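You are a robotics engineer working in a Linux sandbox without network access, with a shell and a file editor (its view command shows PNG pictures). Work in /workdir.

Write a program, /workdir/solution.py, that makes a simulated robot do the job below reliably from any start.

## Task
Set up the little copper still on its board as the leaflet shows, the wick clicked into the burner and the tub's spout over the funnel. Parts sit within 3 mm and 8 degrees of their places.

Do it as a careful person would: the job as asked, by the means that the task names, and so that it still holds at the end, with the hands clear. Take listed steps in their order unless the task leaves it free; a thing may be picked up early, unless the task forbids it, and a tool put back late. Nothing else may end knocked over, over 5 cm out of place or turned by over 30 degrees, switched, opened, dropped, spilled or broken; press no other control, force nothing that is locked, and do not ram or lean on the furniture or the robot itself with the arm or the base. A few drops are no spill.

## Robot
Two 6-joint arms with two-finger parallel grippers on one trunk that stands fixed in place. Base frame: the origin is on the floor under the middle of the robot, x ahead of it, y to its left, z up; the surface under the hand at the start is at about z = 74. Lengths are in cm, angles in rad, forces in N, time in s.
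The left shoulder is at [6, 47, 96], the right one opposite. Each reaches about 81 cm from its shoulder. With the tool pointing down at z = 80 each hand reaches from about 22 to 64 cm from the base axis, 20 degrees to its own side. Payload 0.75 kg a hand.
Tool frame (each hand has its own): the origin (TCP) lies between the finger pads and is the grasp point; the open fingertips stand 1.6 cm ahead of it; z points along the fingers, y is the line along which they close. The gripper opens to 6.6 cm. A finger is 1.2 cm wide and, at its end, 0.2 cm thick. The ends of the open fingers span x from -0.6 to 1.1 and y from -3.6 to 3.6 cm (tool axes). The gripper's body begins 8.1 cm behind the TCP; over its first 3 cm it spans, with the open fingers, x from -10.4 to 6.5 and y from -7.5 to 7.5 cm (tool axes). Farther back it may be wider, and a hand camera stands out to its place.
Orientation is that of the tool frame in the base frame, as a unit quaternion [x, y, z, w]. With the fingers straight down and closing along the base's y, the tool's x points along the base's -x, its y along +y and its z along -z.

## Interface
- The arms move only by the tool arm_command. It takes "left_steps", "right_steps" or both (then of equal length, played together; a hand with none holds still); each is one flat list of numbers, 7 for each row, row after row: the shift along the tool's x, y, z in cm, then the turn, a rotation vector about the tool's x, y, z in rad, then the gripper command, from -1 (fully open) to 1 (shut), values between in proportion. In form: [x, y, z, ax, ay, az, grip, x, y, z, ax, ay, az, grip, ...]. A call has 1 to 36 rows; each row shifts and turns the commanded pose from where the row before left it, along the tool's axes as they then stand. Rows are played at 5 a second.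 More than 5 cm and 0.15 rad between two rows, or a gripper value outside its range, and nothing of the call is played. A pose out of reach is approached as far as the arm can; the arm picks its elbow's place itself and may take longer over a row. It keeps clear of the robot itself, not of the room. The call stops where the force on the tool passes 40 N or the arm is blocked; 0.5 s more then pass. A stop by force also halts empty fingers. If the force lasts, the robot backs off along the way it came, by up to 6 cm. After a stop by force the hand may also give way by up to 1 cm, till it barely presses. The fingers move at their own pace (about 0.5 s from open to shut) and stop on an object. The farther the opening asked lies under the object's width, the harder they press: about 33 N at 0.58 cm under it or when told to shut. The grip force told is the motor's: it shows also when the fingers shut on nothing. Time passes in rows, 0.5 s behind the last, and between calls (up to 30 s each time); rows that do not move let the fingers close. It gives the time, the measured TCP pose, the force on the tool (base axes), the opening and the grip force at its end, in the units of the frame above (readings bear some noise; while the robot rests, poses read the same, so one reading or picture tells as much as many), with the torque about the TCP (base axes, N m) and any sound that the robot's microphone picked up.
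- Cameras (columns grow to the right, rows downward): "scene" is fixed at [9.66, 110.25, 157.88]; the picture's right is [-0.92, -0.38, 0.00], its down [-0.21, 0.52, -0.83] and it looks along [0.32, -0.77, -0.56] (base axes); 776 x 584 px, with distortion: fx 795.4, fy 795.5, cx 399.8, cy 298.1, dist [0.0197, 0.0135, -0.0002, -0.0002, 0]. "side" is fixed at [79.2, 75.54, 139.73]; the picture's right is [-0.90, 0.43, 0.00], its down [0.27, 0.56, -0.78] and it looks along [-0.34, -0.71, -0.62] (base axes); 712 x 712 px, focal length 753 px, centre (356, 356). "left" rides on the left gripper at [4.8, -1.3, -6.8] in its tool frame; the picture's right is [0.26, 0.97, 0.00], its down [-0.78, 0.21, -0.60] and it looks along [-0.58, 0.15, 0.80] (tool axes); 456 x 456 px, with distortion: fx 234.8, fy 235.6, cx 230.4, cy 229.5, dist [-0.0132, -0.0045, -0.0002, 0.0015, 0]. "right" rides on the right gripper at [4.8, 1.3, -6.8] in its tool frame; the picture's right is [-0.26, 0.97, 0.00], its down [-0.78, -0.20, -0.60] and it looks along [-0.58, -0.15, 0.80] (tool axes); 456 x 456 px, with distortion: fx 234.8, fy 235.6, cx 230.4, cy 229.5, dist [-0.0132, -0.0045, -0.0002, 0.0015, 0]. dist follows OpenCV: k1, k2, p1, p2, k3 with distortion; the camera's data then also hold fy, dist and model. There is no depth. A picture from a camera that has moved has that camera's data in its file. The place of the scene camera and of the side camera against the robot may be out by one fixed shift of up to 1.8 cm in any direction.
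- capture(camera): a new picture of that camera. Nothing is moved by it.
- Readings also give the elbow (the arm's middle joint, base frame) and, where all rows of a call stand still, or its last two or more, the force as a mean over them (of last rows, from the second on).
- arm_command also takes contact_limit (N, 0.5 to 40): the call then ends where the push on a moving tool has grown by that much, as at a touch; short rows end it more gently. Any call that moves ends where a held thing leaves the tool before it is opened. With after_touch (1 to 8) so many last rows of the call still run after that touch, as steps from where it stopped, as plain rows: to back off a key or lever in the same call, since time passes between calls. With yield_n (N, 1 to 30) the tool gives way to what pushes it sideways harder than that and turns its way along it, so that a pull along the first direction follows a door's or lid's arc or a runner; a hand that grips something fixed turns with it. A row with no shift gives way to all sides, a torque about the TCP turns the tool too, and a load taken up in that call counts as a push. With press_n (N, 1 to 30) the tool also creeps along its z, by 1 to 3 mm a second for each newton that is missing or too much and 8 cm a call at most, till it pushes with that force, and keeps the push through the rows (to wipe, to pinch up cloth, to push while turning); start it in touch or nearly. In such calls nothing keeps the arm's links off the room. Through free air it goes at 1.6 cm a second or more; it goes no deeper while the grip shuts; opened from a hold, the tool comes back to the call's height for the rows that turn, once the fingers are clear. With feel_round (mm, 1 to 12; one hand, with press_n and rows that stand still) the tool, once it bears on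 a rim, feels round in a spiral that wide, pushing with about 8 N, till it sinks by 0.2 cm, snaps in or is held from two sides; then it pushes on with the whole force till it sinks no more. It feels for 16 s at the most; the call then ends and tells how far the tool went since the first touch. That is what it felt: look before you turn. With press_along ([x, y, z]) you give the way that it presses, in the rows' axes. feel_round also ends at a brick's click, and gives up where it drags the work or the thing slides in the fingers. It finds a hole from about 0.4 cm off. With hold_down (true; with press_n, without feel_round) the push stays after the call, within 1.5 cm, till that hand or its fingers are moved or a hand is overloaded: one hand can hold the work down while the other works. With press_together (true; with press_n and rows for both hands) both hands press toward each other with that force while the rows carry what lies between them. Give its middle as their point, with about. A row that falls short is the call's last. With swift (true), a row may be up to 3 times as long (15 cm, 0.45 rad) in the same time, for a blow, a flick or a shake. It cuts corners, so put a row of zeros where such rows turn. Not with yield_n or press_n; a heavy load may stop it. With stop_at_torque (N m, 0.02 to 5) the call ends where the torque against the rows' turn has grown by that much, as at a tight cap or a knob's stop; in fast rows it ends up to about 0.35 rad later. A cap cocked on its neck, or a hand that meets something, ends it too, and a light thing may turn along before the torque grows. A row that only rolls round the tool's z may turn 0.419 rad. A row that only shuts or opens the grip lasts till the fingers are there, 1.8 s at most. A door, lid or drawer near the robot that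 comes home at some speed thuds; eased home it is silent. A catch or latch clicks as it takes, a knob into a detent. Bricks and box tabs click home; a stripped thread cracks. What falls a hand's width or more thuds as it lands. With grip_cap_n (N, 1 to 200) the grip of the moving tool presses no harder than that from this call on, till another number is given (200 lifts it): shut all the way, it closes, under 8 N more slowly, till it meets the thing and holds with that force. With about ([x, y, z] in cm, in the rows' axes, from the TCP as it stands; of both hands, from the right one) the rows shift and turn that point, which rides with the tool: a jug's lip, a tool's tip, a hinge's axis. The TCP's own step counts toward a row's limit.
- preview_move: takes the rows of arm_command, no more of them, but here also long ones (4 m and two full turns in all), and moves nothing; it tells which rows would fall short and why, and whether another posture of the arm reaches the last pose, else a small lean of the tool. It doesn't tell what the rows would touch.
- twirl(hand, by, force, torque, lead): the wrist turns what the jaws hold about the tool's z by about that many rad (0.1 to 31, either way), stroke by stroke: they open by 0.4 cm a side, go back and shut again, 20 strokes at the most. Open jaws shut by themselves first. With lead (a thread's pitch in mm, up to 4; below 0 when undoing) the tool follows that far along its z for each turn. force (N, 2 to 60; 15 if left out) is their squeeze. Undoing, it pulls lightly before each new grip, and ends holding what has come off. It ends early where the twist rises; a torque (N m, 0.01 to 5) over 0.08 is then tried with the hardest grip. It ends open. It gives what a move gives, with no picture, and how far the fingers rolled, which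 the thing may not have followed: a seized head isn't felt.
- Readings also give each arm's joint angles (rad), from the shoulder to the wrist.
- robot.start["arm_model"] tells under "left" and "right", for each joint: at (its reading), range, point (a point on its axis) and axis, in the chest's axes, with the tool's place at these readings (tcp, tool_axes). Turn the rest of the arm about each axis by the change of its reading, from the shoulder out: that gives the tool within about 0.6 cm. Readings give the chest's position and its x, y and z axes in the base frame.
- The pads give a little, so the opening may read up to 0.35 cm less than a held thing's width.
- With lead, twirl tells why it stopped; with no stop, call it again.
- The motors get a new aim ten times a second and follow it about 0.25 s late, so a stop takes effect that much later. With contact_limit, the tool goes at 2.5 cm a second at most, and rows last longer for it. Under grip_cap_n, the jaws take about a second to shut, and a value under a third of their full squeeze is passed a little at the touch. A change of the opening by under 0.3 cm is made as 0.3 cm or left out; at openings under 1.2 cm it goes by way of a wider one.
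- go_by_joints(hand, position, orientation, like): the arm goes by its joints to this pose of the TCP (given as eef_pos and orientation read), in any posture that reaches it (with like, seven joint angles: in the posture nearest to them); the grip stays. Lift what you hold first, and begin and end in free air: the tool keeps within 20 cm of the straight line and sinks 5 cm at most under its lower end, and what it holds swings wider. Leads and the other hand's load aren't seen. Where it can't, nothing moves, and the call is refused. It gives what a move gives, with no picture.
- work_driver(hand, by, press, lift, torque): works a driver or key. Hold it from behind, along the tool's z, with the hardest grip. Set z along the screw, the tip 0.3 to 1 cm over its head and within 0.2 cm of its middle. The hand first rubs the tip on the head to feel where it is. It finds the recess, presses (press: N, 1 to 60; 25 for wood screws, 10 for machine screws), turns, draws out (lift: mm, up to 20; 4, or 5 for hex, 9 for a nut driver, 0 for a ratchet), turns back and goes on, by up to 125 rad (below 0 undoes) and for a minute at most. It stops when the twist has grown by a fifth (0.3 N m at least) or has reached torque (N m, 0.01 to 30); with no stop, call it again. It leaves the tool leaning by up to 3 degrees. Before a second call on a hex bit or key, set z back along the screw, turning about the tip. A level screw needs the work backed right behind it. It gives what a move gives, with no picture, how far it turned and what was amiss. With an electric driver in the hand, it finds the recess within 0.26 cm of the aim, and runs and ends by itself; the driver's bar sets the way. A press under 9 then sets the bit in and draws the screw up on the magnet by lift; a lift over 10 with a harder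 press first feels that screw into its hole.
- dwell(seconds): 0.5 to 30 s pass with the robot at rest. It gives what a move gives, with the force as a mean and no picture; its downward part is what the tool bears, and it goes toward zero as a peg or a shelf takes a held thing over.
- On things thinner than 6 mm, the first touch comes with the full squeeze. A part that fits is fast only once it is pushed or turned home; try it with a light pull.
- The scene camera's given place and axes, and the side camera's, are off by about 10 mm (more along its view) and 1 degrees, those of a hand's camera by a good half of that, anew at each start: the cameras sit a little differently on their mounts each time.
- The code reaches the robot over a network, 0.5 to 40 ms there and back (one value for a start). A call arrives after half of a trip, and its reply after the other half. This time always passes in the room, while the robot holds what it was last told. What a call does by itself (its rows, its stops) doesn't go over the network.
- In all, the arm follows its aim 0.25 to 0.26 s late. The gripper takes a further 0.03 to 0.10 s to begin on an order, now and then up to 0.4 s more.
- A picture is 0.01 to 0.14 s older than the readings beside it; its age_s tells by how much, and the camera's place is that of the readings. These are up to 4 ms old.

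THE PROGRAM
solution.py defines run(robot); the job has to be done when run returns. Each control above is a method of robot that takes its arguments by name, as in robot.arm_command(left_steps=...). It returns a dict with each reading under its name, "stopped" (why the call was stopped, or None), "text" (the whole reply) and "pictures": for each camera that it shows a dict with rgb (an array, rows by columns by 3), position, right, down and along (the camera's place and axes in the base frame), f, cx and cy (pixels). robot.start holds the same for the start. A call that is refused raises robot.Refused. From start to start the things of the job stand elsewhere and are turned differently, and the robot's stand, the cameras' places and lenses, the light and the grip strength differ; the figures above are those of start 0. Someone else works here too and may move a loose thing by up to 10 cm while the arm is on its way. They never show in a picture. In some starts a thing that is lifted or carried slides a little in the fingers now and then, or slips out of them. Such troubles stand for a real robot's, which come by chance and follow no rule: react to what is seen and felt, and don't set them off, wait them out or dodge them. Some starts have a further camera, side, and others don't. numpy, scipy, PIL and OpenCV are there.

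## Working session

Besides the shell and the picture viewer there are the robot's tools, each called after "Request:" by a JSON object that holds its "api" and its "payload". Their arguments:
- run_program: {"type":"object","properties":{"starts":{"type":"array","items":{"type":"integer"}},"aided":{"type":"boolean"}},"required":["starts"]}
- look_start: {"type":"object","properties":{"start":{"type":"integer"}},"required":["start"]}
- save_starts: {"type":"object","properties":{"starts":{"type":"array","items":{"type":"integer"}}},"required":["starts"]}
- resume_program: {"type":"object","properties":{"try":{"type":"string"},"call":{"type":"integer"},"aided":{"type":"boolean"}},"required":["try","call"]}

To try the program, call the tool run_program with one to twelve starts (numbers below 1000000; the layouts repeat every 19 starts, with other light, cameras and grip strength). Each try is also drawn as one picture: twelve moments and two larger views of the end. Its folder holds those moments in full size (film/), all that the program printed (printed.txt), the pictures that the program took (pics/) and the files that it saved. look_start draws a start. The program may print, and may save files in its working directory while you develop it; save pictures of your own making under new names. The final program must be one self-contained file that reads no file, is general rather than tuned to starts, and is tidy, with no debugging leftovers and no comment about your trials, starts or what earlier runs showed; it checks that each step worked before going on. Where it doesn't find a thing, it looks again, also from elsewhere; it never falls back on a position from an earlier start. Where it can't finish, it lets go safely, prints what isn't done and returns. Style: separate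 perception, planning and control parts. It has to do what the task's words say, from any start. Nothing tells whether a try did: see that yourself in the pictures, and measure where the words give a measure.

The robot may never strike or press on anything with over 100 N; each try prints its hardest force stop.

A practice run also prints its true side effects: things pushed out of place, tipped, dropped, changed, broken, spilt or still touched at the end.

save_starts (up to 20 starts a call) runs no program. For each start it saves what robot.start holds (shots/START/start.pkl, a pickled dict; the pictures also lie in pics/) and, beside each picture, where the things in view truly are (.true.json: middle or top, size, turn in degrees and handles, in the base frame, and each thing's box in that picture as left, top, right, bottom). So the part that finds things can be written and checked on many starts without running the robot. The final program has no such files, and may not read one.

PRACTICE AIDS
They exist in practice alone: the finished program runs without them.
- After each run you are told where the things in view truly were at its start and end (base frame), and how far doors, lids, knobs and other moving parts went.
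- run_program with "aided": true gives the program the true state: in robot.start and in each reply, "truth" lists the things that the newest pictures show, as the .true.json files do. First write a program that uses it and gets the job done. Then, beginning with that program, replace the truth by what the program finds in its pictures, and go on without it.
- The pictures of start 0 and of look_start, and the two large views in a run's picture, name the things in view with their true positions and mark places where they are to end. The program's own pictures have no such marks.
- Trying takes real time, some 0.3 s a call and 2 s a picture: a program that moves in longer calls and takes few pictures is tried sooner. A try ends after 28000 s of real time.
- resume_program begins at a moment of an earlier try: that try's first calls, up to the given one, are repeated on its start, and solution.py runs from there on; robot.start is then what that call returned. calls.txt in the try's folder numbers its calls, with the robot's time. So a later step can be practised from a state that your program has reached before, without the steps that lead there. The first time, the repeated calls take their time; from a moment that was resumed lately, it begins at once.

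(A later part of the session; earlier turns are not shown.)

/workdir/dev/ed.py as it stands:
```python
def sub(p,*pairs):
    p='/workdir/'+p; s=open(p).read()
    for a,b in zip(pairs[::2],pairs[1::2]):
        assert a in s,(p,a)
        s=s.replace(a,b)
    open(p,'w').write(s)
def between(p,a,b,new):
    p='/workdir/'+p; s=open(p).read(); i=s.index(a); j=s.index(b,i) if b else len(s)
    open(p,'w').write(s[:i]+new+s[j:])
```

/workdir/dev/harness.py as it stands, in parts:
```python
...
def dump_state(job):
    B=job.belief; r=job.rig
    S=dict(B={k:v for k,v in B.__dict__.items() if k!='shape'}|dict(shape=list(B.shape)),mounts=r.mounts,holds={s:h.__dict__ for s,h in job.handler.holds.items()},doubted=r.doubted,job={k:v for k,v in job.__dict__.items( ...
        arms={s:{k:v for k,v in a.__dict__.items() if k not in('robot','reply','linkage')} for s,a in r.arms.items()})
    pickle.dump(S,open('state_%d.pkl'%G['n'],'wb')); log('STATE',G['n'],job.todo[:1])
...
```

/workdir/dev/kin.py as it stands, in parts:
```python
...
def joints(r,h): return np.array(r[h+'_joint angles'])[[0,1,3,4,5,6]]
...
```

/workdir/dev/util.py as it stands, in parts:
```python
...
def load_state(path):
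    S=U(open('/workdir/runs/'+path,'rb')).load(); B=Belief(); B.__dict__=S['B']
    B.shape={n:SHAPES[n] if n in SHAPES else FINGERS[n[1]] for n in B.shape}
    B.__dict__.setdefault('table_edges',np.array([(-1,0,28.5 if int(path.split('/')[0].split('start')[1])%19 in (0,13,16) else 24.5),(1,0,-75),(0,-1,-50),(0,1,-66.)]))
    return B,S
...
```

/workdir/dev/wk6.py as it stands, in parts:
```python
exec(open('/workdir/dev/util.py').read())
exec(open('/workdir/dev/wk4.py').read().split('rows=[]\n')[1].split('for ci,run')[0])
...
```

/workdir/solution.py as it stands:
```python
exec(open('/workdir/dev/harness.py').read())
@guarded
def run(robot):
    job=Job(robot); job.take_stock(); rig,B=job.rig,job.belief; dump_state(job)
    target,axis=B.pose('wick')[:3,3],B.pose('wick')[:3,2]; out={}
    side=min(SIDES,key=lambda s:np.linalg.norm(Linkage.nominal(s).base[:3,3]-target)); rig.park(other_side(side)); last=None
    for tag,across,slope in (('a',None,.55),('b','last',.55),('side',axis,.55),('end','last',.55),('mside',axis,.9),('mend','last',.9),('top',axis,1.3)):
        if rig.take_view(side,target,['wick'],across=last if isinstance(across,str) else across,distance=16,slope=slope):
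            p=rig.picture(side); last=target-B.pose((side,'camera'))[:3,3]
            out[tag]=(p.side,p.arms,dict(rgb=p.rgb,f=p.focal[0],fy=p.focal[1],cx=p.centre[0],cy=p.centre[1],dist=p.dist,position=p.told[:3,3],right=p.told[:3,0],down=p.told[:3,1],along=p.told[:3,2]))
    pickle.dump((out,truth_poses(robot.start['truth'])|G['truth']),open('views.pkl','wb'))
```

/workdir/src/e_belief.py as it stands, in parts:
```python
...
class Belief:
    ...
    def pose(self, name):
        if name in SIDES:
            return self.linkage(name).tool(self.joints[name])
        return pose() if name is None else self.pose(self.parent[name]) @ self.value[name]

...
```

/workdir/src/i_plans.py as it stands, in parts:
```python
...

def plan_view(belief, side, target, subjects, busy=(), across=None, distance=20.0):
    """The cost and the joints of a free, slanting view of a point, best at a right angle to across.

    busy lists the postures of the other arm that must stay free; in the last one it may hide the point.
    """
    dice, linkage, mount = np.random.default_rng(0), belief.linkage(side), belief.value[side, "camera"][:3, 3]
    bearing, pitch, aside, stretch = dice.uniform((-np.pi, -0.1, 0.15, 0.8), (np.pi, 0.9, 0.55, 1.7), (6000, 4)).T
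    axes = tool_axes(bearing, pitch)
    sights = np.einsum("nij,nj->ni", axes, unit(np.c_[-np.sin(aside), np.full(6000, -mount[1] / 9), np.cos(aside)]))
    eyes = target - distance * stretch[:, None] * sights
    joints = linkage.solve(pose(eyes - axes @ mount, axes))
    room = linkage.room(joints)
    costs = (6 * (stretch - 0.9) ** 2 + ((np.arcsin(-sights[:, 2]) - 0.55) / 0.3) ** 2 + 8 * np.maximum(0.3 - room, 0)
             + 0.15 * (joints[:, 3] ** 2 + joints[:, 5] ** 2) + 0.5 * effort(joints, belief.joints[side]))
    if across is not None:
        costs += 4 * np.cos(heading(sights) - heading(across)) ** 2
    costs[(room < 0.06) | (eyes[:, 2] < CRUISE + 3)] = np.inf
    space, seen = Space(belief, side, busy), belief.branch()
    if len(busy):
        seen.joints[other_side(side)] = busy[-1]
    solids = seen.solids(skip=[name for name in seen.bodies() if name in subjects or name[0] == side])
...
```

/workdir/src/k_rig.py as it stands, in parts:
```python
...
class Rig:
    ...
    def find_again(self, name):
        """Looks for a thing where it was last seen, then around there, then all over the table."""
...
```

Request:
{"api": "run_program", "payload": {"starts": [312,316,320,317,324,323,321,331,335,313,314,318], "aided": true}}

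```text
start 312: the program ran to its end; ended at 65 s after 25 calls; force stops 0; side effects: none; picture: runs/051_start312/film.png
truly, at the start (base frame, cm): still board middle [44.8, 2.5, 75.5], turned -89.0 degrees; spirit burner middle [29.1, 44.2, 75.3], turned 96.0 degrees; iron trivet middle [36.3, 30.1, 77.1], turned -164.0 degrees; copper boiler middle [52.3, 27.2, 78.4], turned -87.0 degrees; mash sieve middle [41.2, 56.8, 75.6], turned -174.0 degrees; copper helmet middle [54.6, 40.4, 77.3], turned 9.0 degrees; oak pillar middle [41.9, -23.8, 78.3], turned -32.0 degrees; cooling tub middle [57.5, -8.0, 77.9], turned -87.0 degrees; copper coil middle [48.6, -40.4, 78.2], turned 103.0 degrees; swan neck pipe middle [33.6, 0.2, 79.5], turned -89.0 degrees; dial thermometer middle [45.4, 46.5, 75.7], turned 18.0 degrees; blue flask middle [60.0, -25.5, 76.8], turned -42.0 degrees; small funnel middle [41.7, -31.7, 75.5], turned -136.0 degrees; wick plug middle [31.6, 19.6, 75.9], turned 134.0 degrees; pipe holder middle [33.5, 3.3, 76.5], turned -89.0 degrees
truly, at the end (base frame, cm): still board middle [44.8, 2.5, 75.5], turned -89.0 degrees; spirit burner middle [29.1, 44.2, 75.3], turned 96.0 degrees; iron trivet middle [36.3, 30.1, 77.1], turned -164.0 degrees; copper boiler middle [52.3, 27.2, 78.4], turned -87.0 degrees; mash sieve middle [41.2, 56.8, 75.6], turned -174.0 degrees; copper helmet middle [54.6, 40.4, 77.3], turned 9.0 degrees; oak pillar middle [41.9, -23.8, 78.3], turned -32.0 degrees; cooling tub middle [57.5, -8.0, 77.9], turned -87.0 degrees; copper coil middle [48.6, -40.4, 78.2], turned 103.0 degrees; swan neck pipe middle [33.6, 0.2, 79.5], turned -89.0 degrees; dial thermometer middle [45.4, 46.5, 75.7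], turned 18.0 degrees; blue flask middle [60.0, -25.5, 76.8], turned -42.0 degrees; small funnel middle [41.7, -31.7, 75.5], turned -136.0 degrees; wick plug middle [31.6, 19.6, 75.9], turned 134.0 degrees
ine 94, in take_view
    joints = None if self.held(side) else plan_view(self.belief, side, target, subjects, busy, **wishes)[1]
                                          ~~~~~~~~~^^^^^^^^^^^^^^^^^^^^^^^^^^^^^^^^^^^^^^^^^^^^^^^^^^^^^
TypeError: plan_view() got an unexpected keyword argument 'slope'

start 316: the program ran to its end; ended at 34 s after 24 calls; force stops 0; side effects: none; picture: runs/051_start316/film.png
truly, at the start (base frame, cm): still board middle [49.3, 6.5, 75.5], turned 102.0 degrees; spirit burner middle [46.0, 51.5, 75.3], turned -4.0 degrees; iron trivet middle [34.6, 37.8, 77.1], turned 138.0 degrees; copper boiler middle [49.4, 33.4, 78.4], turned -101.0 degrees; mash sieve middle [60.3, 52.7, 75.6], turned 167.0 degrees; copper helmet middle [72.5, 41.8, 77.3], turned 8.0 degrees; oak pillar middle [49.7, -36.4, 78.3], turned 177.0 degrees; cooling tub middle [69.0, -22.9, 77.9], turned 146.0 degrees; copper coil middle [33.4, -17.5, 78.2], turned -20.0 degrees; swan neck pipe middle [29.9, 7.7, 79.5], turned -89.0 degrees; dial thermometer middle [29.7, 19.7, 77.0], turned -89.0 degrees; blue flask middle [47.7, -19.0, 76.8], turned 119.0 degrees; small funnel middle [38.7, -28.1, 75.5], turned -173.0 degrees; wick plug middle [26.3, 1.2, 75.0], turned -61.0 degrees; pipe holder middle [29.9, 10.7, 76.5], turned -89.0 degrees; leaflet middle [70.5, 10.3, 87.3], turned -91.0 degrees
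truly, at the end (base frame, cm): still board middle [49.3, 6.5, 75.5], turned 102.0 degrees; spirit burner middle [46.0, 51.5, 75.3], turned -4.0 degrees; iron trivet middle [34.6, 37.8, 77.1], turned 138.0 degrees; copper boiler middle [49.4, 33.4, 78.4], turned -101.0 degrees; mash sieve middle [60.3, 52.7, 75.6], turned 167.0 degrees; copper helmet middle [72.5, 41.8, 77.3], turned 8.0 degrees; oak pillar middle [49.7, -36.4, 78.3], turned 177.0 degrees; cooling tub middle [69.0, -22.9, 77.9], turned 146.0 degrees; copper coil middle [33.4, -17.5, 78.2], turned -20.0 degrees; swan neck pipe middle [29.9, 7.7, 79.5], turned -89.0 degrees; dial thermometer middle [29.7, 19.7, 77.0], turned -89.0 degrees; blue flask middle [47.7, -19.0, 76.8], turned 119.0 degrees; small funnel middle [38.7, -28.1, 75.5], turned -173.0 degrees; wick plug middle [26.3, 1.2, 75.0], turned -61.0 degrees; pipe holder middle [29.9, 10.7, 76.5], turned -89.0 degrees; leaflet middle [70.5, 10.3, 87.3], turned -91.0 degrees
ine 94, in take_view
    joints = None if self.held(side) else plan_view(self.belief, side, target, subjects, busy, **wishes)[1]
                                          ~~~~~~~~~^^^^^^^^^^^^^^^^^^^^^^^^^^^^^^^^^^^^^^^^^^^^^^^^^^^^^
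TypeError: plan_view() got an unexpected keyword argument 'slope'

start 320: the program ran to its end; ended at 65 s after 25 calls; force stops 0; side effects: none; picture: runs/051_start320/film.png
truly, at the start (base frame, cm): still board middle [56.6, 9.8, 75.5], turned 116.0 degrees; spirit burner middle [49.4, 48.5, 75.3], turned -119.0 degrees; iron trivet middle [35.4, 35.7, 77.1], turned -172.0 degrees; copper boiler middle [56.8, 35.4, 78.4], turned 86.0 degrees; mash sieve middle [41.2, 54.3, 75.6], turned 139.0 degrees; copper helmet middle [58.6, 55.5, 77.3], turned -107.0 degrees; oak pillar middle [54.5, -35.0, 78.3], turned -109.0 degrees; cooling tub middle [63.8, -17.0, 77.9], turned 111.0 degrees; copper coil middle [43.1, -30.6, 78.2], turned -119.0 degrees; swan neck pipe middle [37.8, 3.4, 79.5], turned -83.0 degrees; dial thermometer middle [38.6, 14.1, 76.5], turned 94.0 degrees; blue flask middle [45.1, -20.5, 76.8], turned -9.0 degrees; small funnel middle [47.8, -12.6, 75.5], turned 135.0 degrees; wick plug middle [68.3, 31.7, 75.0], turned 155.0 degrees; pipe holder middle [37.4, 6.4, 76.5], turned -83.0 degrees
truly, at the end (base frame, cm): still board middle [56.6, 9.8, 75.5], turned 116.0 degrees; spirit burner middle [49.4, 48.5, 75.3], turned -119.0 degrees; iron trivet middle [35.4, 35.7, 77.1], turned -172.0 degrees; copper boiler middle [56.8, 35.4, 78.4], turned 86.0 degrees; mash sieve middle [41.2, 54.3, 75.6], turned 139.0 degrees; copper helmet middle [58.6, 55.5, 77.3], turned -107.0 degrees; oak pillar middle [54.5, -35.0, 78.3], turned -109.0 degrees; cooling tub middle [63.8, -17.0, 77.9], turned 111.0 degrees; copper coil middle [43.1, -30.6, 78.2], turned -119.0 degrees; swan neck pipe middle [37.8, 3.4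, 79.5], turned -83.0 degrees; dial thermometer middle [38.6, 14.1, 76.5], turned 94.0 degrees; blue flask middle [45.1, -20.5, 76.8], turned -9.0 degrees; small funnel middle [47.8, -12.6, 75.5], turned 135.0 degrees; wick plug middle [68.3, 31.7, 75.0], turned 155.0 degrees; pipe holder middle [37.4, 6.4, 76.5], turned -83.0 degrees
ine 94, in take_view
    joints = None if self.held(side) else plan_view(self.belief, side, target, subjects, busy, **wishes)[1]
                                          ~~~~~~~~~^^^^^^^^^^^^^^^^^^^^^^^^^^^^^^^^^^^^^^^^^^^^^^^^^^^^^
TypeError: plan_view() got an unexpected keyword argument 'slope'

start 317: the program ran to its end; ended at 66 s after 25 calls; force stops 0; side effects: none; picture: runs/051_start317/film.png
truly, at the start (base frame, cm): still board middle [49.7, 5.9, 75.5], turned -93.0 degrees; spirit burner middle [35.0, 39.4, 75.3], turned -124.0 degrees; iron trivet middle [45.0, 31.8, 77.1], turned -13.0 degrees; copper boiler middle [58.0, 29.3, 78.4], turned -5.0 degrees; mash sieve middle [60.0, 38.9, 75.6], turned -95.0 degrees; copper helmet middle [68.3, 45.2, 77.3], turned 96.0 degrees; oak pillar middle [62.1, -33.0, 78.3], turned 90.0 degrees; cooling tub middle [58.3, -18.9, 77.9], turned -5.0 degrees; copper coil middle [36.1, -33.9, 78.2], turned -142.0 degrees; swan neck pipe middle [33.5, 7.0, 79.5], turned -91.0 degrees; dial thermometer middle [66.8, 12.3, 75.7], turned 166.0 degrees; blue flask middle [39.5, -21.7, 76.8], turned -1.0 degrees; small funnel middle [47.0, -36.0, 75.5], turned -65.0 degrees; wick plug middle [35.7, 31.6, 75.0], turned -95.0 degrees; pipe holder middle [33.6, 10.0, 76.5], turned -91.0 degrees
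truly, at the end (base frame, cm): still board middle [49.7, 5.9, 75.5], turned -93.0 degrees; spirit burner middle [35.0, 39.4, 75.3], turned -124.0 degrees; iron trivet middle [45.0, 31.8, 77.1], turned -13.0 degrees; copper boiler middle [58.0, 29.3, 78.4], turned -5.0 degrees; mash sieve middle [60.0, 38.9, 75.6], turned -95.0 degrees; copper helmet middle [68.3, 45.2, 77.3], turned 96.0 degrees; oak pillar middle [62.1, -33.0, 78.3], turned 90.0 degrees; cooling tub middle [58.3, -18.9, 77.9], turned -5.0 degrees; copper coil middle [36.1, -33.9, 78.2], turned -142.0 degrees; swan neck pipe middle [33.5, 7.0, 79.5], turned -91.0 degrees; dial thermometer middle [66.8, 12.3, 75.7], turned 166.0 degrees; blue flask middle [39.5, -21.7, 76.8], turned -1.0 degrees; small funnel middle [47.0, -36.0, 75.5], turned -65.0 degrees; wick plug middle [35.7, 31.6, 75.0], turned -95.0 degrees; pipe holder middle [33.6, 10.0, 76.5], turned -91.0 degrees
ine 94, in take_view
    joints = None if self.held(side) else plan_view(self.belief, side, target, subjects, busy, **wishes)[1]
                                          ~~~~~~~~~^^^^^^^^^^^^^^^^^^^^^^^^^^^^^^^^^^^^^^^^^^^^^^^^^^^^^
TypeError: plan_view() got an unexpected keyword argument 'slope'

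start 324: the program ran to its end; ended at 65 s after 25 calls; force stops 0; side effects: none; picture: runs/051_start324/film.png
truly, at the start (base frame, cm): still board middle [46.5, 0.9, 75.5], turned -80.0 degrees; spirit burner middle [40.2, 40.0, 75.3], turned 130.0 degrees; iron trivet middle [38.3, 24.7, 77.1], turned -107.0 degrees; copper boiler middle [52.1, 25.5, 78.4], turned -90.0 degrees; mash sieve middle [62.1, 31.5, 75.6], turned -24.0 degrees; copper helmet middle [51.0, 38.5, 77.3], turned 92.0 degrees; oak pillar middle [42.4, -24.8, 78.3], turned 155.0 degrees; cooling tub middle [54.7, -25.8, 77.9], turned 17.0 degrees; copper coil middle [51.8, -40.8, 78.2], turned 129.0 degrees; swan neck pipe middle [31.1, -9.2, 79.5], turned -89.0 degrees; dial thermometer middle [60.7, -0.7, 75.7], turned 30.0 degrees; blue flask middle [33.5, -38.5, 76.8], turned -57.0 degrees; small funnel middle [40.8, -34.2, 75.5], turned 69.0 degrees; wick plug middle [40.0, 32.9, 75.0], turned 158.0 degrees; pipe holder middle [31.1, -6.1, 76.5], turned -89.0 degrees
truly, at the end (base frame, cm): still board middle [46.5, 0.9, 75.5], turned -80.0 degrees; spirit burner middle [40.2, 40.0, 75.3], turned 130.0 degrees; iron trivet middle [38.3, 24.7, 77.1], turned -107.0 degrees; copper boiler middle [52.1, 25.5, 78.4], turned -90.0 degrees; mash sieve middle [62.1, 31.5, 75.6], turned -24.0 degrees; copper helmet middle [51.0, 38.5, 77.3], turned 92.0 degrees; oak pillar middle [42.4, -24.8, 78.3], turned 155.0 degrees; cooling tub middle [54.7, -25.8, 77.9], turned 17.0 degrees; copper coil middle [51.8, -40.8, 78.2], turned 129.0 degrees; swan neck pipe middle [31.1, -9.2, 79.5], turned -89.0 degrees; dial thermometer middle [60.7, -0.7, 75.7],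 turned 30.0 degrees; blue flask middle [33.5, -38.5, 76.8], turned -57.0 degrees; small funnel middle [40.8, -34.2, 75.5], turned 69.0 degrees; wick plug middle [40.0, 32.9, 75.0], turned 158.0 degrees; pipe holder middle [31.1, -6.1, 76.5], turned -89.0 degrees
ine 94, in take_view
    joints = None if self.held(side) else plan_view(self.belief, side, target, subjects, busy, **wishes)[1]
                                          ~~~~~~~~~^^^^^^^^^^^^^^^^^^^^^^^^^^^^^^^^^^^^^^^^^^^^^^^^^^^^^
TypeError: plan_view() got an unexpected keyword argument 'slope'

start 323: the program ran to its end; ended at 69 s after 25 calls; force stops 0; side effects: none; picture: runs/051_start323/film.png
truly, at the start (base frame, cm): still board middle [53.0, 5.0, 75.5], turned -90.0 degrees; spirit burner middle [42.5, 47.9, 75.3], turned 29.0 degrees; iron trivet middle [45.8, 27.8, 77.1], turned -105.0 degrees; copper boiler middle [61.6, 29.0, 78.4], turned -88.0 degrees; mash sieve middle [66.6, 11.0, 75.6], turned -98.0 degrees; copper helmet middle [51.6, 43.9, 77.3], turned -105.0 degrees; oak pillar middle [64.6, -38.1, 78.3], turned 83.0 degrees; cooling tub middle [61.6, -27.6, 77.9], turned -1.0 degrees; copper coil middle [65.1, -7.6, 78.2], turned 12.0 degrees; swan neck pipe middle [35.2, -1.8, 79.5], turned -88.0 degrees; dial thermometer middle [39.6, 15.7, 75.7], turned 118.0 degrees; blue flask middle [62.5, -17.8, 76.8], turned 169.0 degrees; small funnel middle [44.1, -20.7, 75.5], turned 142.0 degrees; wick plug middle [34.2, 31.1, 75.0], turned 54.0 degrees; pipe holder middle [35.1, 1.2, 76.5], turned -88.0 degrees
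truly, at the end (base frame, cm): still board middle [53.0, 5.0, 75.5], turned -90.0 degrees; spirit burner middle [42.5, 47.9, 75.3], turned 29.0 degrees; iron trivet middle [45.8, 27.8, 77.1], turned -105.0 degrees; copper boiler middle [61.6, 29.0, 78.4], turned -88.0 degrees; mash sieve middle [66.6, 11.0, 75.6], turned -98.0 degrees; copper helmet middle [51.6, 43.9, 77.3], turned -105.0 degrees; oak pillar middle [64.6, -38.1, 78.3], turned 83.0 degrees; cooling tub middle [61.6, -27.6, 77.9], turned -1.0 degrees; copper coil middle [65.1, -7.6, 78.2], turned 12.0 degrees; swan neck pipe middle [35.2, -1.8, 79.5], turned -88.0 degrees; dial thermometer middle [39.6, 15.7, 75.7], turned 118.0 degrees; blue flask middle [62.5, -17.8, 76.8], turned 169.0 degrees; small funnel middle [44.1, -20.7, 75.5], turned 142.0 degrees; wick plug middle [34.2, 31.1, 75.0], turned 54.0 degrees
ine 94, in take_view
    joints = None if self.held(side) else plan_view(self.belief, side, target, subjects, busy, **wishes)[1]
                                          ~~~~~~~~~^^^^^^^^^^^^^^^^^^^^^^^^^^^^^^^^^^^^^^^^^^^^^^^^^^^^^
TypeError: plan_view() got an unexpected keyword argument 'slope'

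start 321: the program ran to its end; ended at 65 s after 25 calls; force stops 0; side effects: none; picture: runs/051_start321/film.png
truly, at the start (base frame, cm): still board middle [48.5, 9.4, 75.5], turned -91.0 degrees; spirit burner middle [29.1, 46.4, 75.3], turned -27.0 degrees; iron trivet middle [35.7, 34.2, 77.1], turned -169.0 degrees; copper boiler middle [53.6, 35.5, 78.4], turned 0.0 degrees; mash sieve middle [61.6, 23.7, 75.6], turned -14.0 degrees; copper helmet middle [52.7, 55.1, 77.3], turned -131.0 degrees; oak pillar middle [59.0, -12.2, 78.3], turned 93.0 degrees; cooling tub middle [59.7, -31.9, 77.9], turned 124.0 degrees; copper coil middle [45.4, -26.3, 78.2], turned -151.0 degrees; swan neck pipe middle [30.9, 6.3, 79.5], turned -92.0 degrees; dial thermometer middle [36.2, 23.2, 75.7], turned -13.0 degrees; blue flask middle [28.5, -18.6, 76.8], turned -121.0 degrees; small funnel middle [34.0, -38.9, 75.5], turned -162.0 degrees; wick plug middle [62.3, 9.8, 75.0], turned 62.0 degrees; pipe holder middle [31.0, 9.3, 76.5], turned -92.0 degrees
truly, at the end (base frame, cm): still board middle [48.5, 9.4, 75.5], turned -91.0 degrees; spirit burner middle [29.1, 46.4, 75.3], turned -27.0 degrees; iron trivet middle [35.7, 34.2, 77.1], turned -169.0 degrees; copper boiler middle [53.6, 35.5, 78.4], turned 0.0 degrees; mash sieve middle [61.6, 23.7, 75.6], turned -14.0 degrees; copper helmet middle [52.7, 55.1, 77.3], turned -131.0 degrees; oak pillar middle [59.0, -12.2, 78.3], turned 93.0 degrees; cooling tub middle [59.7, -31.9, 77.9], turned 124.0 degrees; copper coil middle [45.4, -26.3, 78.2], turned -151.0 degrees; swan neck pipe middle [30.9, 6.3, 79.5], turned -92.0 degrees; dial thermometer middle [36.2, 23.2, 75.7],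 turned -13.0 degrees; blue flask middle [28.5, -18.6, 76.8], turned -121.0 degrees; small funnel middle [34.0, -38.9, 75.5], turned -162.0 degrees; wick plug middle [62.3, 9.8, 75.0], turned 62.0 degrees; pipe holder middle [31.0, 9.3, 76.5], turned -92.0 degrees
ine 94, in take_view
    joints = None if self.held(side) else plan_view(self.belief, side, target, subjects, busy, **wishes)[1]
                                          ~~~~~~~~~^^^^^^^^^^^^^^^^^^^^^^^^^^^^^^^^^^^^^^^^^^^^^^^^^^^^^
TypeError: plan_view() got an unexpected keyword argument 'slope'

start 331: the program ran to its end; ended at 34 s after 24 calls; force stops 0; side effects: none; picture: runs/051_start331/film.png
truly, at the start (base frame, cm): still board middle [44.8, 2.5, 75.5], turned -89.0 degrees; spirit burner middle [29.1, 44.2, 75.3], turned 96.0 degrees; iron trivet middle [36.3, 30.1, 77.1], turned -164.0 degrees; copper boiler middle [52.3, 27.2, 78.4], turned -87.0 degrees; mash sieve middle [41.2, 56.8, 75.6], turned -174.0 degrees; copper helmet middle [54.6, 40.4, 77.3], turned 9.0 degrees; oak pillar middle [41.9, -23.8, 78.3], turned -32.0 degrees; cooling tub middle [57.5, -8.0, 77.9], turned -87.0 degrees; copper coil middle [48.6, -40.4, 78.2], turned 103.0 degrees; swan neck pipe middle [33.6, 0.2, 79.5], turned -89.0 degrees; dial thermometer middle [45.4, 46.5, 75.7], turned 18.0 degrees; blue flask middle [60.0, -25.5, 76.8], turned -42.0 degrees; small funnel middle [41.7, -31.7, 75.5], turned -136.0 degrees; wick plug middle [31.6, 19.6, 75.9], turned 134.0 degrees; pipe holder middle [33.5, 3.3, 76.5], turned -89.0 degrees
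truly, at the end (base frame, cm): still board middle [44.8, 2.5, 75.5], turned -89.0 degrees; spirit burner middle [29.1, 44.2, 75.3], turned 96.0 degrees; iron trivet middle [36.3, 30.1, 77.1], turned -164.0 degrees; copper boiler middle [52.3, 27.2, 78.4], turned -87.0 degrees; mash sieve middle [41.2, 56.8, 75.6], turned -174.0 degrees; copper helmet middle [54.6, 40.4, 77.3], turned 9.0 degrees; oak pillar middle [41.9, -23.8, 78.3], turned -32.0 degrees; cooling tub middle [57.5, -8.0, 77.9], turned -87.0 degrees; copper coil middle [48.6, -40.4, 78.2], turned 103.0 degrees; swan neck pipe middle [33.6, 0.2, 79.5], turned -89.0 degrees; dial thermometer middle [45.4, 46.5, 75.7], turned 18.0 degrees; blue flask middle [60.0, -25.5, 76.8], turned -42.0 degrees; small funnel middle [41.7, -31.7, 75.5], turned -136.0 degrees; wick plug middle [31.6, 19.6, 75.9], turned 134.0 degrees; pipe holder middle [33.5, 3.3, 76.5], turned -89.0 degrees; leaflet middle [75.5, 6.9, 87.3], turned -92.0 degrees
se('wick')[:3,3],B.pose('wick')[:3,2]; out={}
                ~~~~~~^^^^^^^^
  File "/workdir/src/e_belief.py", line 93, in pose
    return pose() if name is None else self.pose(self.parent[name]) @ self.value[name]
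                                                 ~~~~~~~~~~~^^^^^^
KeyError: 'wick'

start 335: the program ran to its end; ended at 30 s after 24 calls; force stops 0; side effects: none; picture: runs/051_start335/film.png
truly, at the start (base frame, cm): still board middle [49.3, 6.5, 75.5], turned 102.0 degrees; spirit burner middle [46.0, 51.5, 75.3], turned -4.0 degrees; iron trivet middle [34.6, 37.8, 77.1], turned 138.0 degrees; copper boiler middle [49.4, 33.4, 78.4], turned -101.0 degrees; mash sieve middle [60.3, 52.7, 75.6], turned 167.0 degrees; copper helmet middle [72.5, 41.8, 77.3], turned 8.0 degrees; oak pillar middle [49.7, -36.4, 78.3], turned 177.0 degrees; cooling tub middle [69.0, -23.0, 77.9], turned 146.0 degrees; copper coil middle [33.4, -17.5, 78.2], turned -20.0 degrees; swan neck pipe middle [29.9, 7.7, 79.5], turned -89.0 degrees; dial thermometer middle [29.7, 19.7, 77.0], turned -89.0 degrees; blue flask middle [47.7, -19.0, 76.8], turned 119.0 degrees; small funnel middle [38.7, -28.2, 75.5], turned -173.0 degrees; wick plug middle [26.3, 1.2, 75.0], turned -61.0 degrees; pipe holder middle [29.9, 10.7, 76.5], turned -89.0 degrees; leaflet middle [70.5, 10.2, 87.3], turned -91.0 degrees
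truly, at the end (base frame, cm): still board middle [49.3, 6.5, 75.5], turned 102.0 degrees; spirit burner middle [46.0, 51.5, 75.3], turned -4.0 degrees; iron trivet middle [34.6, 37.8, 77.1], turned 138.0 degrees; copper boiler middle [49.4, 33.4, 78.4], turned -101.0 degrees; mash sieve middle [60.3, 52.7, 75.6], turned 167.0 degrees; copper helmet middle [72.5, 41.8, 77.3], turned 8.0 degrees; oak pillar middle [49.7, -36.4, 78.3], turned 177.0 degrees; cooling tub middle [69.0, -23.0, 77.9], turned 146.0 degrees; copper coil middle [33.4, -17.5, 78.2], turned -20.0 degrees; swan neck pipe middle [29.9, 7.7, 79.5], turned -89.0 degrees; dial thermometer middle [29.7, 19.7, 77.0], turned -89.0 degrees; blue flask middle [47.7, -19.0, 76.8], turned 119.0 degrees; small funnel middle [38.7, -28.2, 75.5], turned -173.0 degrees; wick plug middle [26.3, 1.2, 75.0], turned -61.0 degrees; pipe holder middle [29.9, 10.7, 76.5], turned -89.0 degrees; leaflet middle [70.5, 10.2, 87.3], turned -91.0 degrees
se('wick')[:3,3],B.pose('wick')[:3,2]; out={}
                ~~~~~~^^^^^^^^
  File "/workdir/src/e_belief.py", line 93, in pose
    return pose() if name is None else self.pose(self.parent[name]) @ self.value[name]
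                                                 ~~~~~~~~~~~^^^^^^
KeyError: 'wick'

start 313: the program ran to its end; ended at 65 s after 25 calls; force stops 0; side effects: none; picture: runs/051_start313/film.png
truly, at the start (base frame, cm): still board middle [46.2, -3.1, 75.5], turned -96.0 degrees; spirit burner middle [31.5, 48.2, 75.3], turned 91.0 degrees; iron trivet middle [50.2, 50.4, 77.1], turned -179.0 degrees; copper boiler middle [55.1, 26.8, 78.4], turned 10.0 degrees; mash sieve middle [44.2, 39.4, 75.6], turned -94.0 degrees; copper helmet middle [62.8, 43.6, 77.3], turned 32.0 degrees; oak pillar middle [59.3, -14.0, 78.3], turned -24.0 degrees; cooling tub middle [61.7, -33.3, 77.9], turned -11.0 degrees; copper coil middle [28.7, -40.0, 78.2], turned 14.0 degrees; swan neck pipe middle [28.8, -6.0, 79.5], turned -91.0 degrees; dial thermometer middle [29.5, 9.8, 76.5], turned -83.0 degrees; blue flask middle [50.2, -39.4, 76.8], turned -76.0 degrees; small funnel middle [36.0, -24.5, 75.5], turned 24.0 degrees; wick plug middle [29.7, 25.2, 75.0], turned -105.0 degrees; pipe holder middle [28.9, -2.9, 76.5], turned -91.0 degrees
truly, at the end (base frame, cm): still board middle [46.2, -3.1, 75.5], turned -96.0 degrees; spirit burner middle [31.5, 48.2, 75.3], turned 91.0 degrees; iron trivet middle [50.2, 50.4, 77.1], turned -179.0 degrees; copper boiler middle [55.1, 26.8, 78.4], turned 10.0 degrees; mash sieve middle [44.2, 39.4, 75.6], turned -94.0 degrees; copper helmet middle [62.8, 43.6, 77.3], turned 32.0 degrees; oak pillar middle [59.3, -14.0, 78.3], turned -24.0 degrees; cooling tub middle [61.7, -33.3, 77.9], turned -11.0 degrees; copper coil middle [28.7, -40.0, 78.2], turned 14.0 degrees; swan neck pipe middle [28.8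, -6.0, 79.5], turned -91.0 degrees; dial thermometer middle [29.5, 9.8, 76.5], turned -83.0 degrees; blue flask middle [50.2, -39.4, 76.8], turned -76.0 degrees; small funnel middle [36.0, -24.5, 75.5], turned 24.0 degrees; wick plug middle [29.7, 25.2, 75.0], turned -105.0 degrees
ine 94, in take_view
    joints = None if self.held(side) else plan_view(self.belief, side, target, subjects, busy, **wishes)[1]
                                          ~~~~~~~~~^^^^^^^^^^^^^^^^^^^^^^^^^^^^^^^^^^^^^^^^^^^^^^^^^^^^^
TypeError: plan_view() got an unexpected keyword argument 'slope'

start 314: the program ran to its end; ended at 67 s after 25 calls; force stops 0; side effects: none; picture: runs/051_start314/film.png
truly, at the start (base frame, cm): still board middle [48.6, 8.0, 75.5], turned -90.0 degrees; spirit burner middle [41.3, 49.7, 75.3], turned 104.0 degrees; iron trivet middle [42.6, 33.5, 77.1], turned -126.0 degrees; copper boiler middle [58.6, 35.2, 78.4], turned 23.0 degrees; mash sieve middle [33.8, 52.5, 75.6], turned 131.0 degrees; copper helmet middle [58.4, 48.1, 77.3], turned -113.0 degrees; oak pillar middle [33.8, -31.9, 78.3], turned -6.0 degrees; cooling tub middle [63.6, -20.3, 77.9], turned -28.0 degrees; copper coil middle [62.2, -5.2, 78.2], turned -173.0 degrees; swan neck pipe middle [29.8, -4.7, 79.5], turned -86.0 degrees; dial thermometer middle [28.8, 7.3, 77.0], turned -86.0 degrees; blue flask middle [36.9, -23.8, 76.8], turned -61.0 degrees; small funnel middle [51.9, -12.7, 75.5], turned -171.0 degrees; wick plug middle [37.9, 15.5, 75.0], turned -137.0 degrees; pipe holder middle [29.5, -1.6, 76.5], turned -86.0 degrees
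truly, at the end (base frame, cm): still board middle [48.6, 8.0, 75.5], turned -90.0 degrees; spirit burner middle [41.3, 49.7, 75.3], turned 104.0 degrees; iron trivet middle [42.6, 33.5, 77.1], turned -126.0 degrees; copper boiler middle [58.6, 35.2, 78.4], turned 23.0 degrees; mash sieve middle [33.8, 52.5, 75.6], turned 131.0 degrees; copper helmet middle [58.4, 48.1, 77.3], turned -113.0 degrees; oak pillar middle [33.8, -31.9, 78.3], turned -6.0 degrees; cooling tub middle [63.6, -20.3, 77.9], turned -28.0 degrees; copper coil middle [62.2, -5.2, 78.2], turned -173.0 degrees; swan neck pipe middle [29.8, -4.7, 79.5], turned -86.0 degrees; dial thermometer middle [28.8, 7.3, 77.0], turned -86.0 degrees; blue flask middle [36.9, -23.8, 76.8], turned -61.0 degrees; small funnel middle [51.9, -12.7, 75.5], turned -171.0 degrees; wick plug middle [37.9, 15.5, 75.0], turned -137.0 degrees
ine 94, in take_view
    joints = None if self.held(side) else plan_view(self.belief, side, target, subjects, busy, **wishes)[1]
                                          ~~~~~~~~~^^^^^^^^^^^^^^^^^^^^^^^^^^^^^^^^^^^^^^^^^^^^^^^^^^^^^
TypeError: plan_view() got an unexpected keyword argument 'slope'

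start 318: the program ran to its end; ended at 69 s after 25 calls; force stops 0; side effects: none; picture: runs/051_start318/film.png
truly, at the start (base frame, cm): still board middle [48.0, 10.0, 75.5], turned -90.0 degrees; spirit burner middle [40.8, 46.3, 75.3], turned 31.0 degrees; iron trivet middle [35.2, 33.1, 77.1], turned 153.0 degrees; copper boiler middle [54.6, 40.2, 78.4], turned -173.0 degrees; mash sieve middle [30.9, 44.9, 75.6], turned -76.0 degrees; copper helmet middle [52.9, 57.5, 77.3], turned -133.0 degrees; oak pillar middle [49.4, -13.1, 78.3], turned 63.0 degrees; cooling tub middle [64.0, -18.5, 77.9], turned -120.0 degrees; copper coil middle [33.6, -21.0, 78.2], turned -153.0 degrees; swan neck pipe middle [30.4, 2.7, 79.5], turned -88.0 degrees; dial thermometer middle [34.6, 21.3, 75.7], turned 31.0 degrees; blue flask middle [63.3, -32.3, 76.8], turned 77.0 degrees; small funnel middle [37.6, 9.7, 75.5], turned 96.0 degrees; wick plug middle [58.2, 18.7, 75.0], turned 1.0 degrees; pipe holder middle [30.3, 5.7, 76.5], turned -88.0 degrees; leaflet middle [73.3, 16.5, 87.3], turned -87.0 degrees
truly, at the end (base frame, cm): still board middle [48.0, 10.0, 75.5], turned -90.0 degrees; spirit burner middle [40.8, 46.3, 75.3], turned 31.0 degrees; iron trivet middle [35.2, 33.1, 77.1], turned 153.0 degrees; copper boiler middle [54.6, 40.2, 78.4], turned -173.0 degrees; mash sieve middle [30.9, 44.9, 75.6], turned -76.0 degrees; copper helmet middle [52.9, 57.5, 77.3], turned -133.0 degrees; oak pillar middle [49.4, -13.1, 78.3], turned 63.0 degrees; cooling tub middle [64.0, -18.5, 77.9], turned -120.0 degrees; copper coil middle [33.6, -21.0, 78.2], turned -153.0 degrees; swan neck pipe middle [30.4, 2.7, 79.5], turned -88.0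 degrees; dial thermometer middle [34.6, 21.3, 75.7], turned 31.0 degrees; blue flask middle [63.3, -32.3, 76.8], turned 77.0 degrees; small funnel middle [37.6, 9.7, 75.5], turned 96.0 degrees; wick plug middle [58.2, 18.7, 75.0], turned 1.0 degrees; pipe holder middle [30.3, 5.7, 76.5], turned -88.0 degrees
ine 94, in take_view
    joints = None if self.held(side) else plan_view(self.belief, side, target, subjects, busy, **wishes)[1]
                                          ~~~~~~~~~^^^^^^^^^^^^^^^^^^^^^^^^^^^^^^^^^^^^^^^^^^^^^^^^^^^^^
TypeError: plan_view() got an unexpected keyword argument 'slope'
```

```bash
cd /workdir && python - <<'E'
exec(open('dev/ed.py').read())
sub('src/i_plans.py','busy=(), across=None, distance=20.0):','busy=(), across=None, distance=20.0, slope=0.55):','np.arcsin(-sights[:, 2]) - 0.55)','np.arcsin(-sights[:, 2]) - slope)')
s=open('solution.py').read()
s=s.replace("rig,B=job.rig,job.belief; dump_state(job)","rig,B=job.rig,job.belief\n    if 'wick' not in B.shape: rig.find_again('wick')\n    dump_state(job)")
open('solution.py','w').write(s)
exec(open('dev/util.py').read())
B,S=load_state('051_start312/state_24.pkl')
for sl in (.55,.9,1.3):
    c,j=plan_view(B,'left',B.pose('wick')[:3,3],['wick'],[B.joints['right']],across=B.pose('wick')[:3,2],distance=16,slope=sl); print(c,j)
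E
python -m py_compile solution.py && sed -n 3,7p solution.py | cut -c1-120; for r in 051_start*; do :; done; for r in runs/051_start*; do echo -n "${r##*t} "; grep "found \['wick'\]" $r/log.txt | cut -c36-100; done
```

```text
2.68814986223275 [ 0.34  0.55  1.66  0.46  1.43 -2.51]
1.6027453778310066 [ 1.06  0.22  2.03 -0.33  0.86  1.59]
1.0415648606109857 [ 0.89  0.22  1.98 -0.06  0.9   0.9 ]
def run(robot):
    job=Job(robot); job.take_stock(); rig,B=job.rig,job.belief
    if 'wick' not in B.shape: rig.find_again('wick')
    dump_state(job)
    target,axis=B.pose('wick')[:3,3],B.pose('wick')[:3,2]; out={}
312 k': (0.8, [30.8, 20.0, 74.8], 53, -45)} 11.6s
313 k': (0.9, [29.6, 24.1, 75.0], 90, 76)} 19.0s
314 k': (0.85, [37.6, 14.2, 75.0], 89, 46)} 15.2s
316 k': (0.91, [27.5, -0.5, 75.0], 90, 122)} 7.5s
317 k': (0.91, [35.9, 32.7, 74.4], 63, -113)} 15.5s
318 k': (0.94, [60.3, 18.7, 75.0], 89, -177)} 9.1s
320 k': (0.88, [68.6, 32.8, 74.4], 63, 171)} 9.2s
321 k': (0.89, [61.5, 9.1, 75.0], 90, 27)} 7.2s
323 k': (0.86, [35.1, 31.7, 74.4], 63, -122)} 10.6s
324 k': (0.88, [41.2, 31.7, 74.4], 63, 149)} 9.6s
331 .8s
335 6s
```

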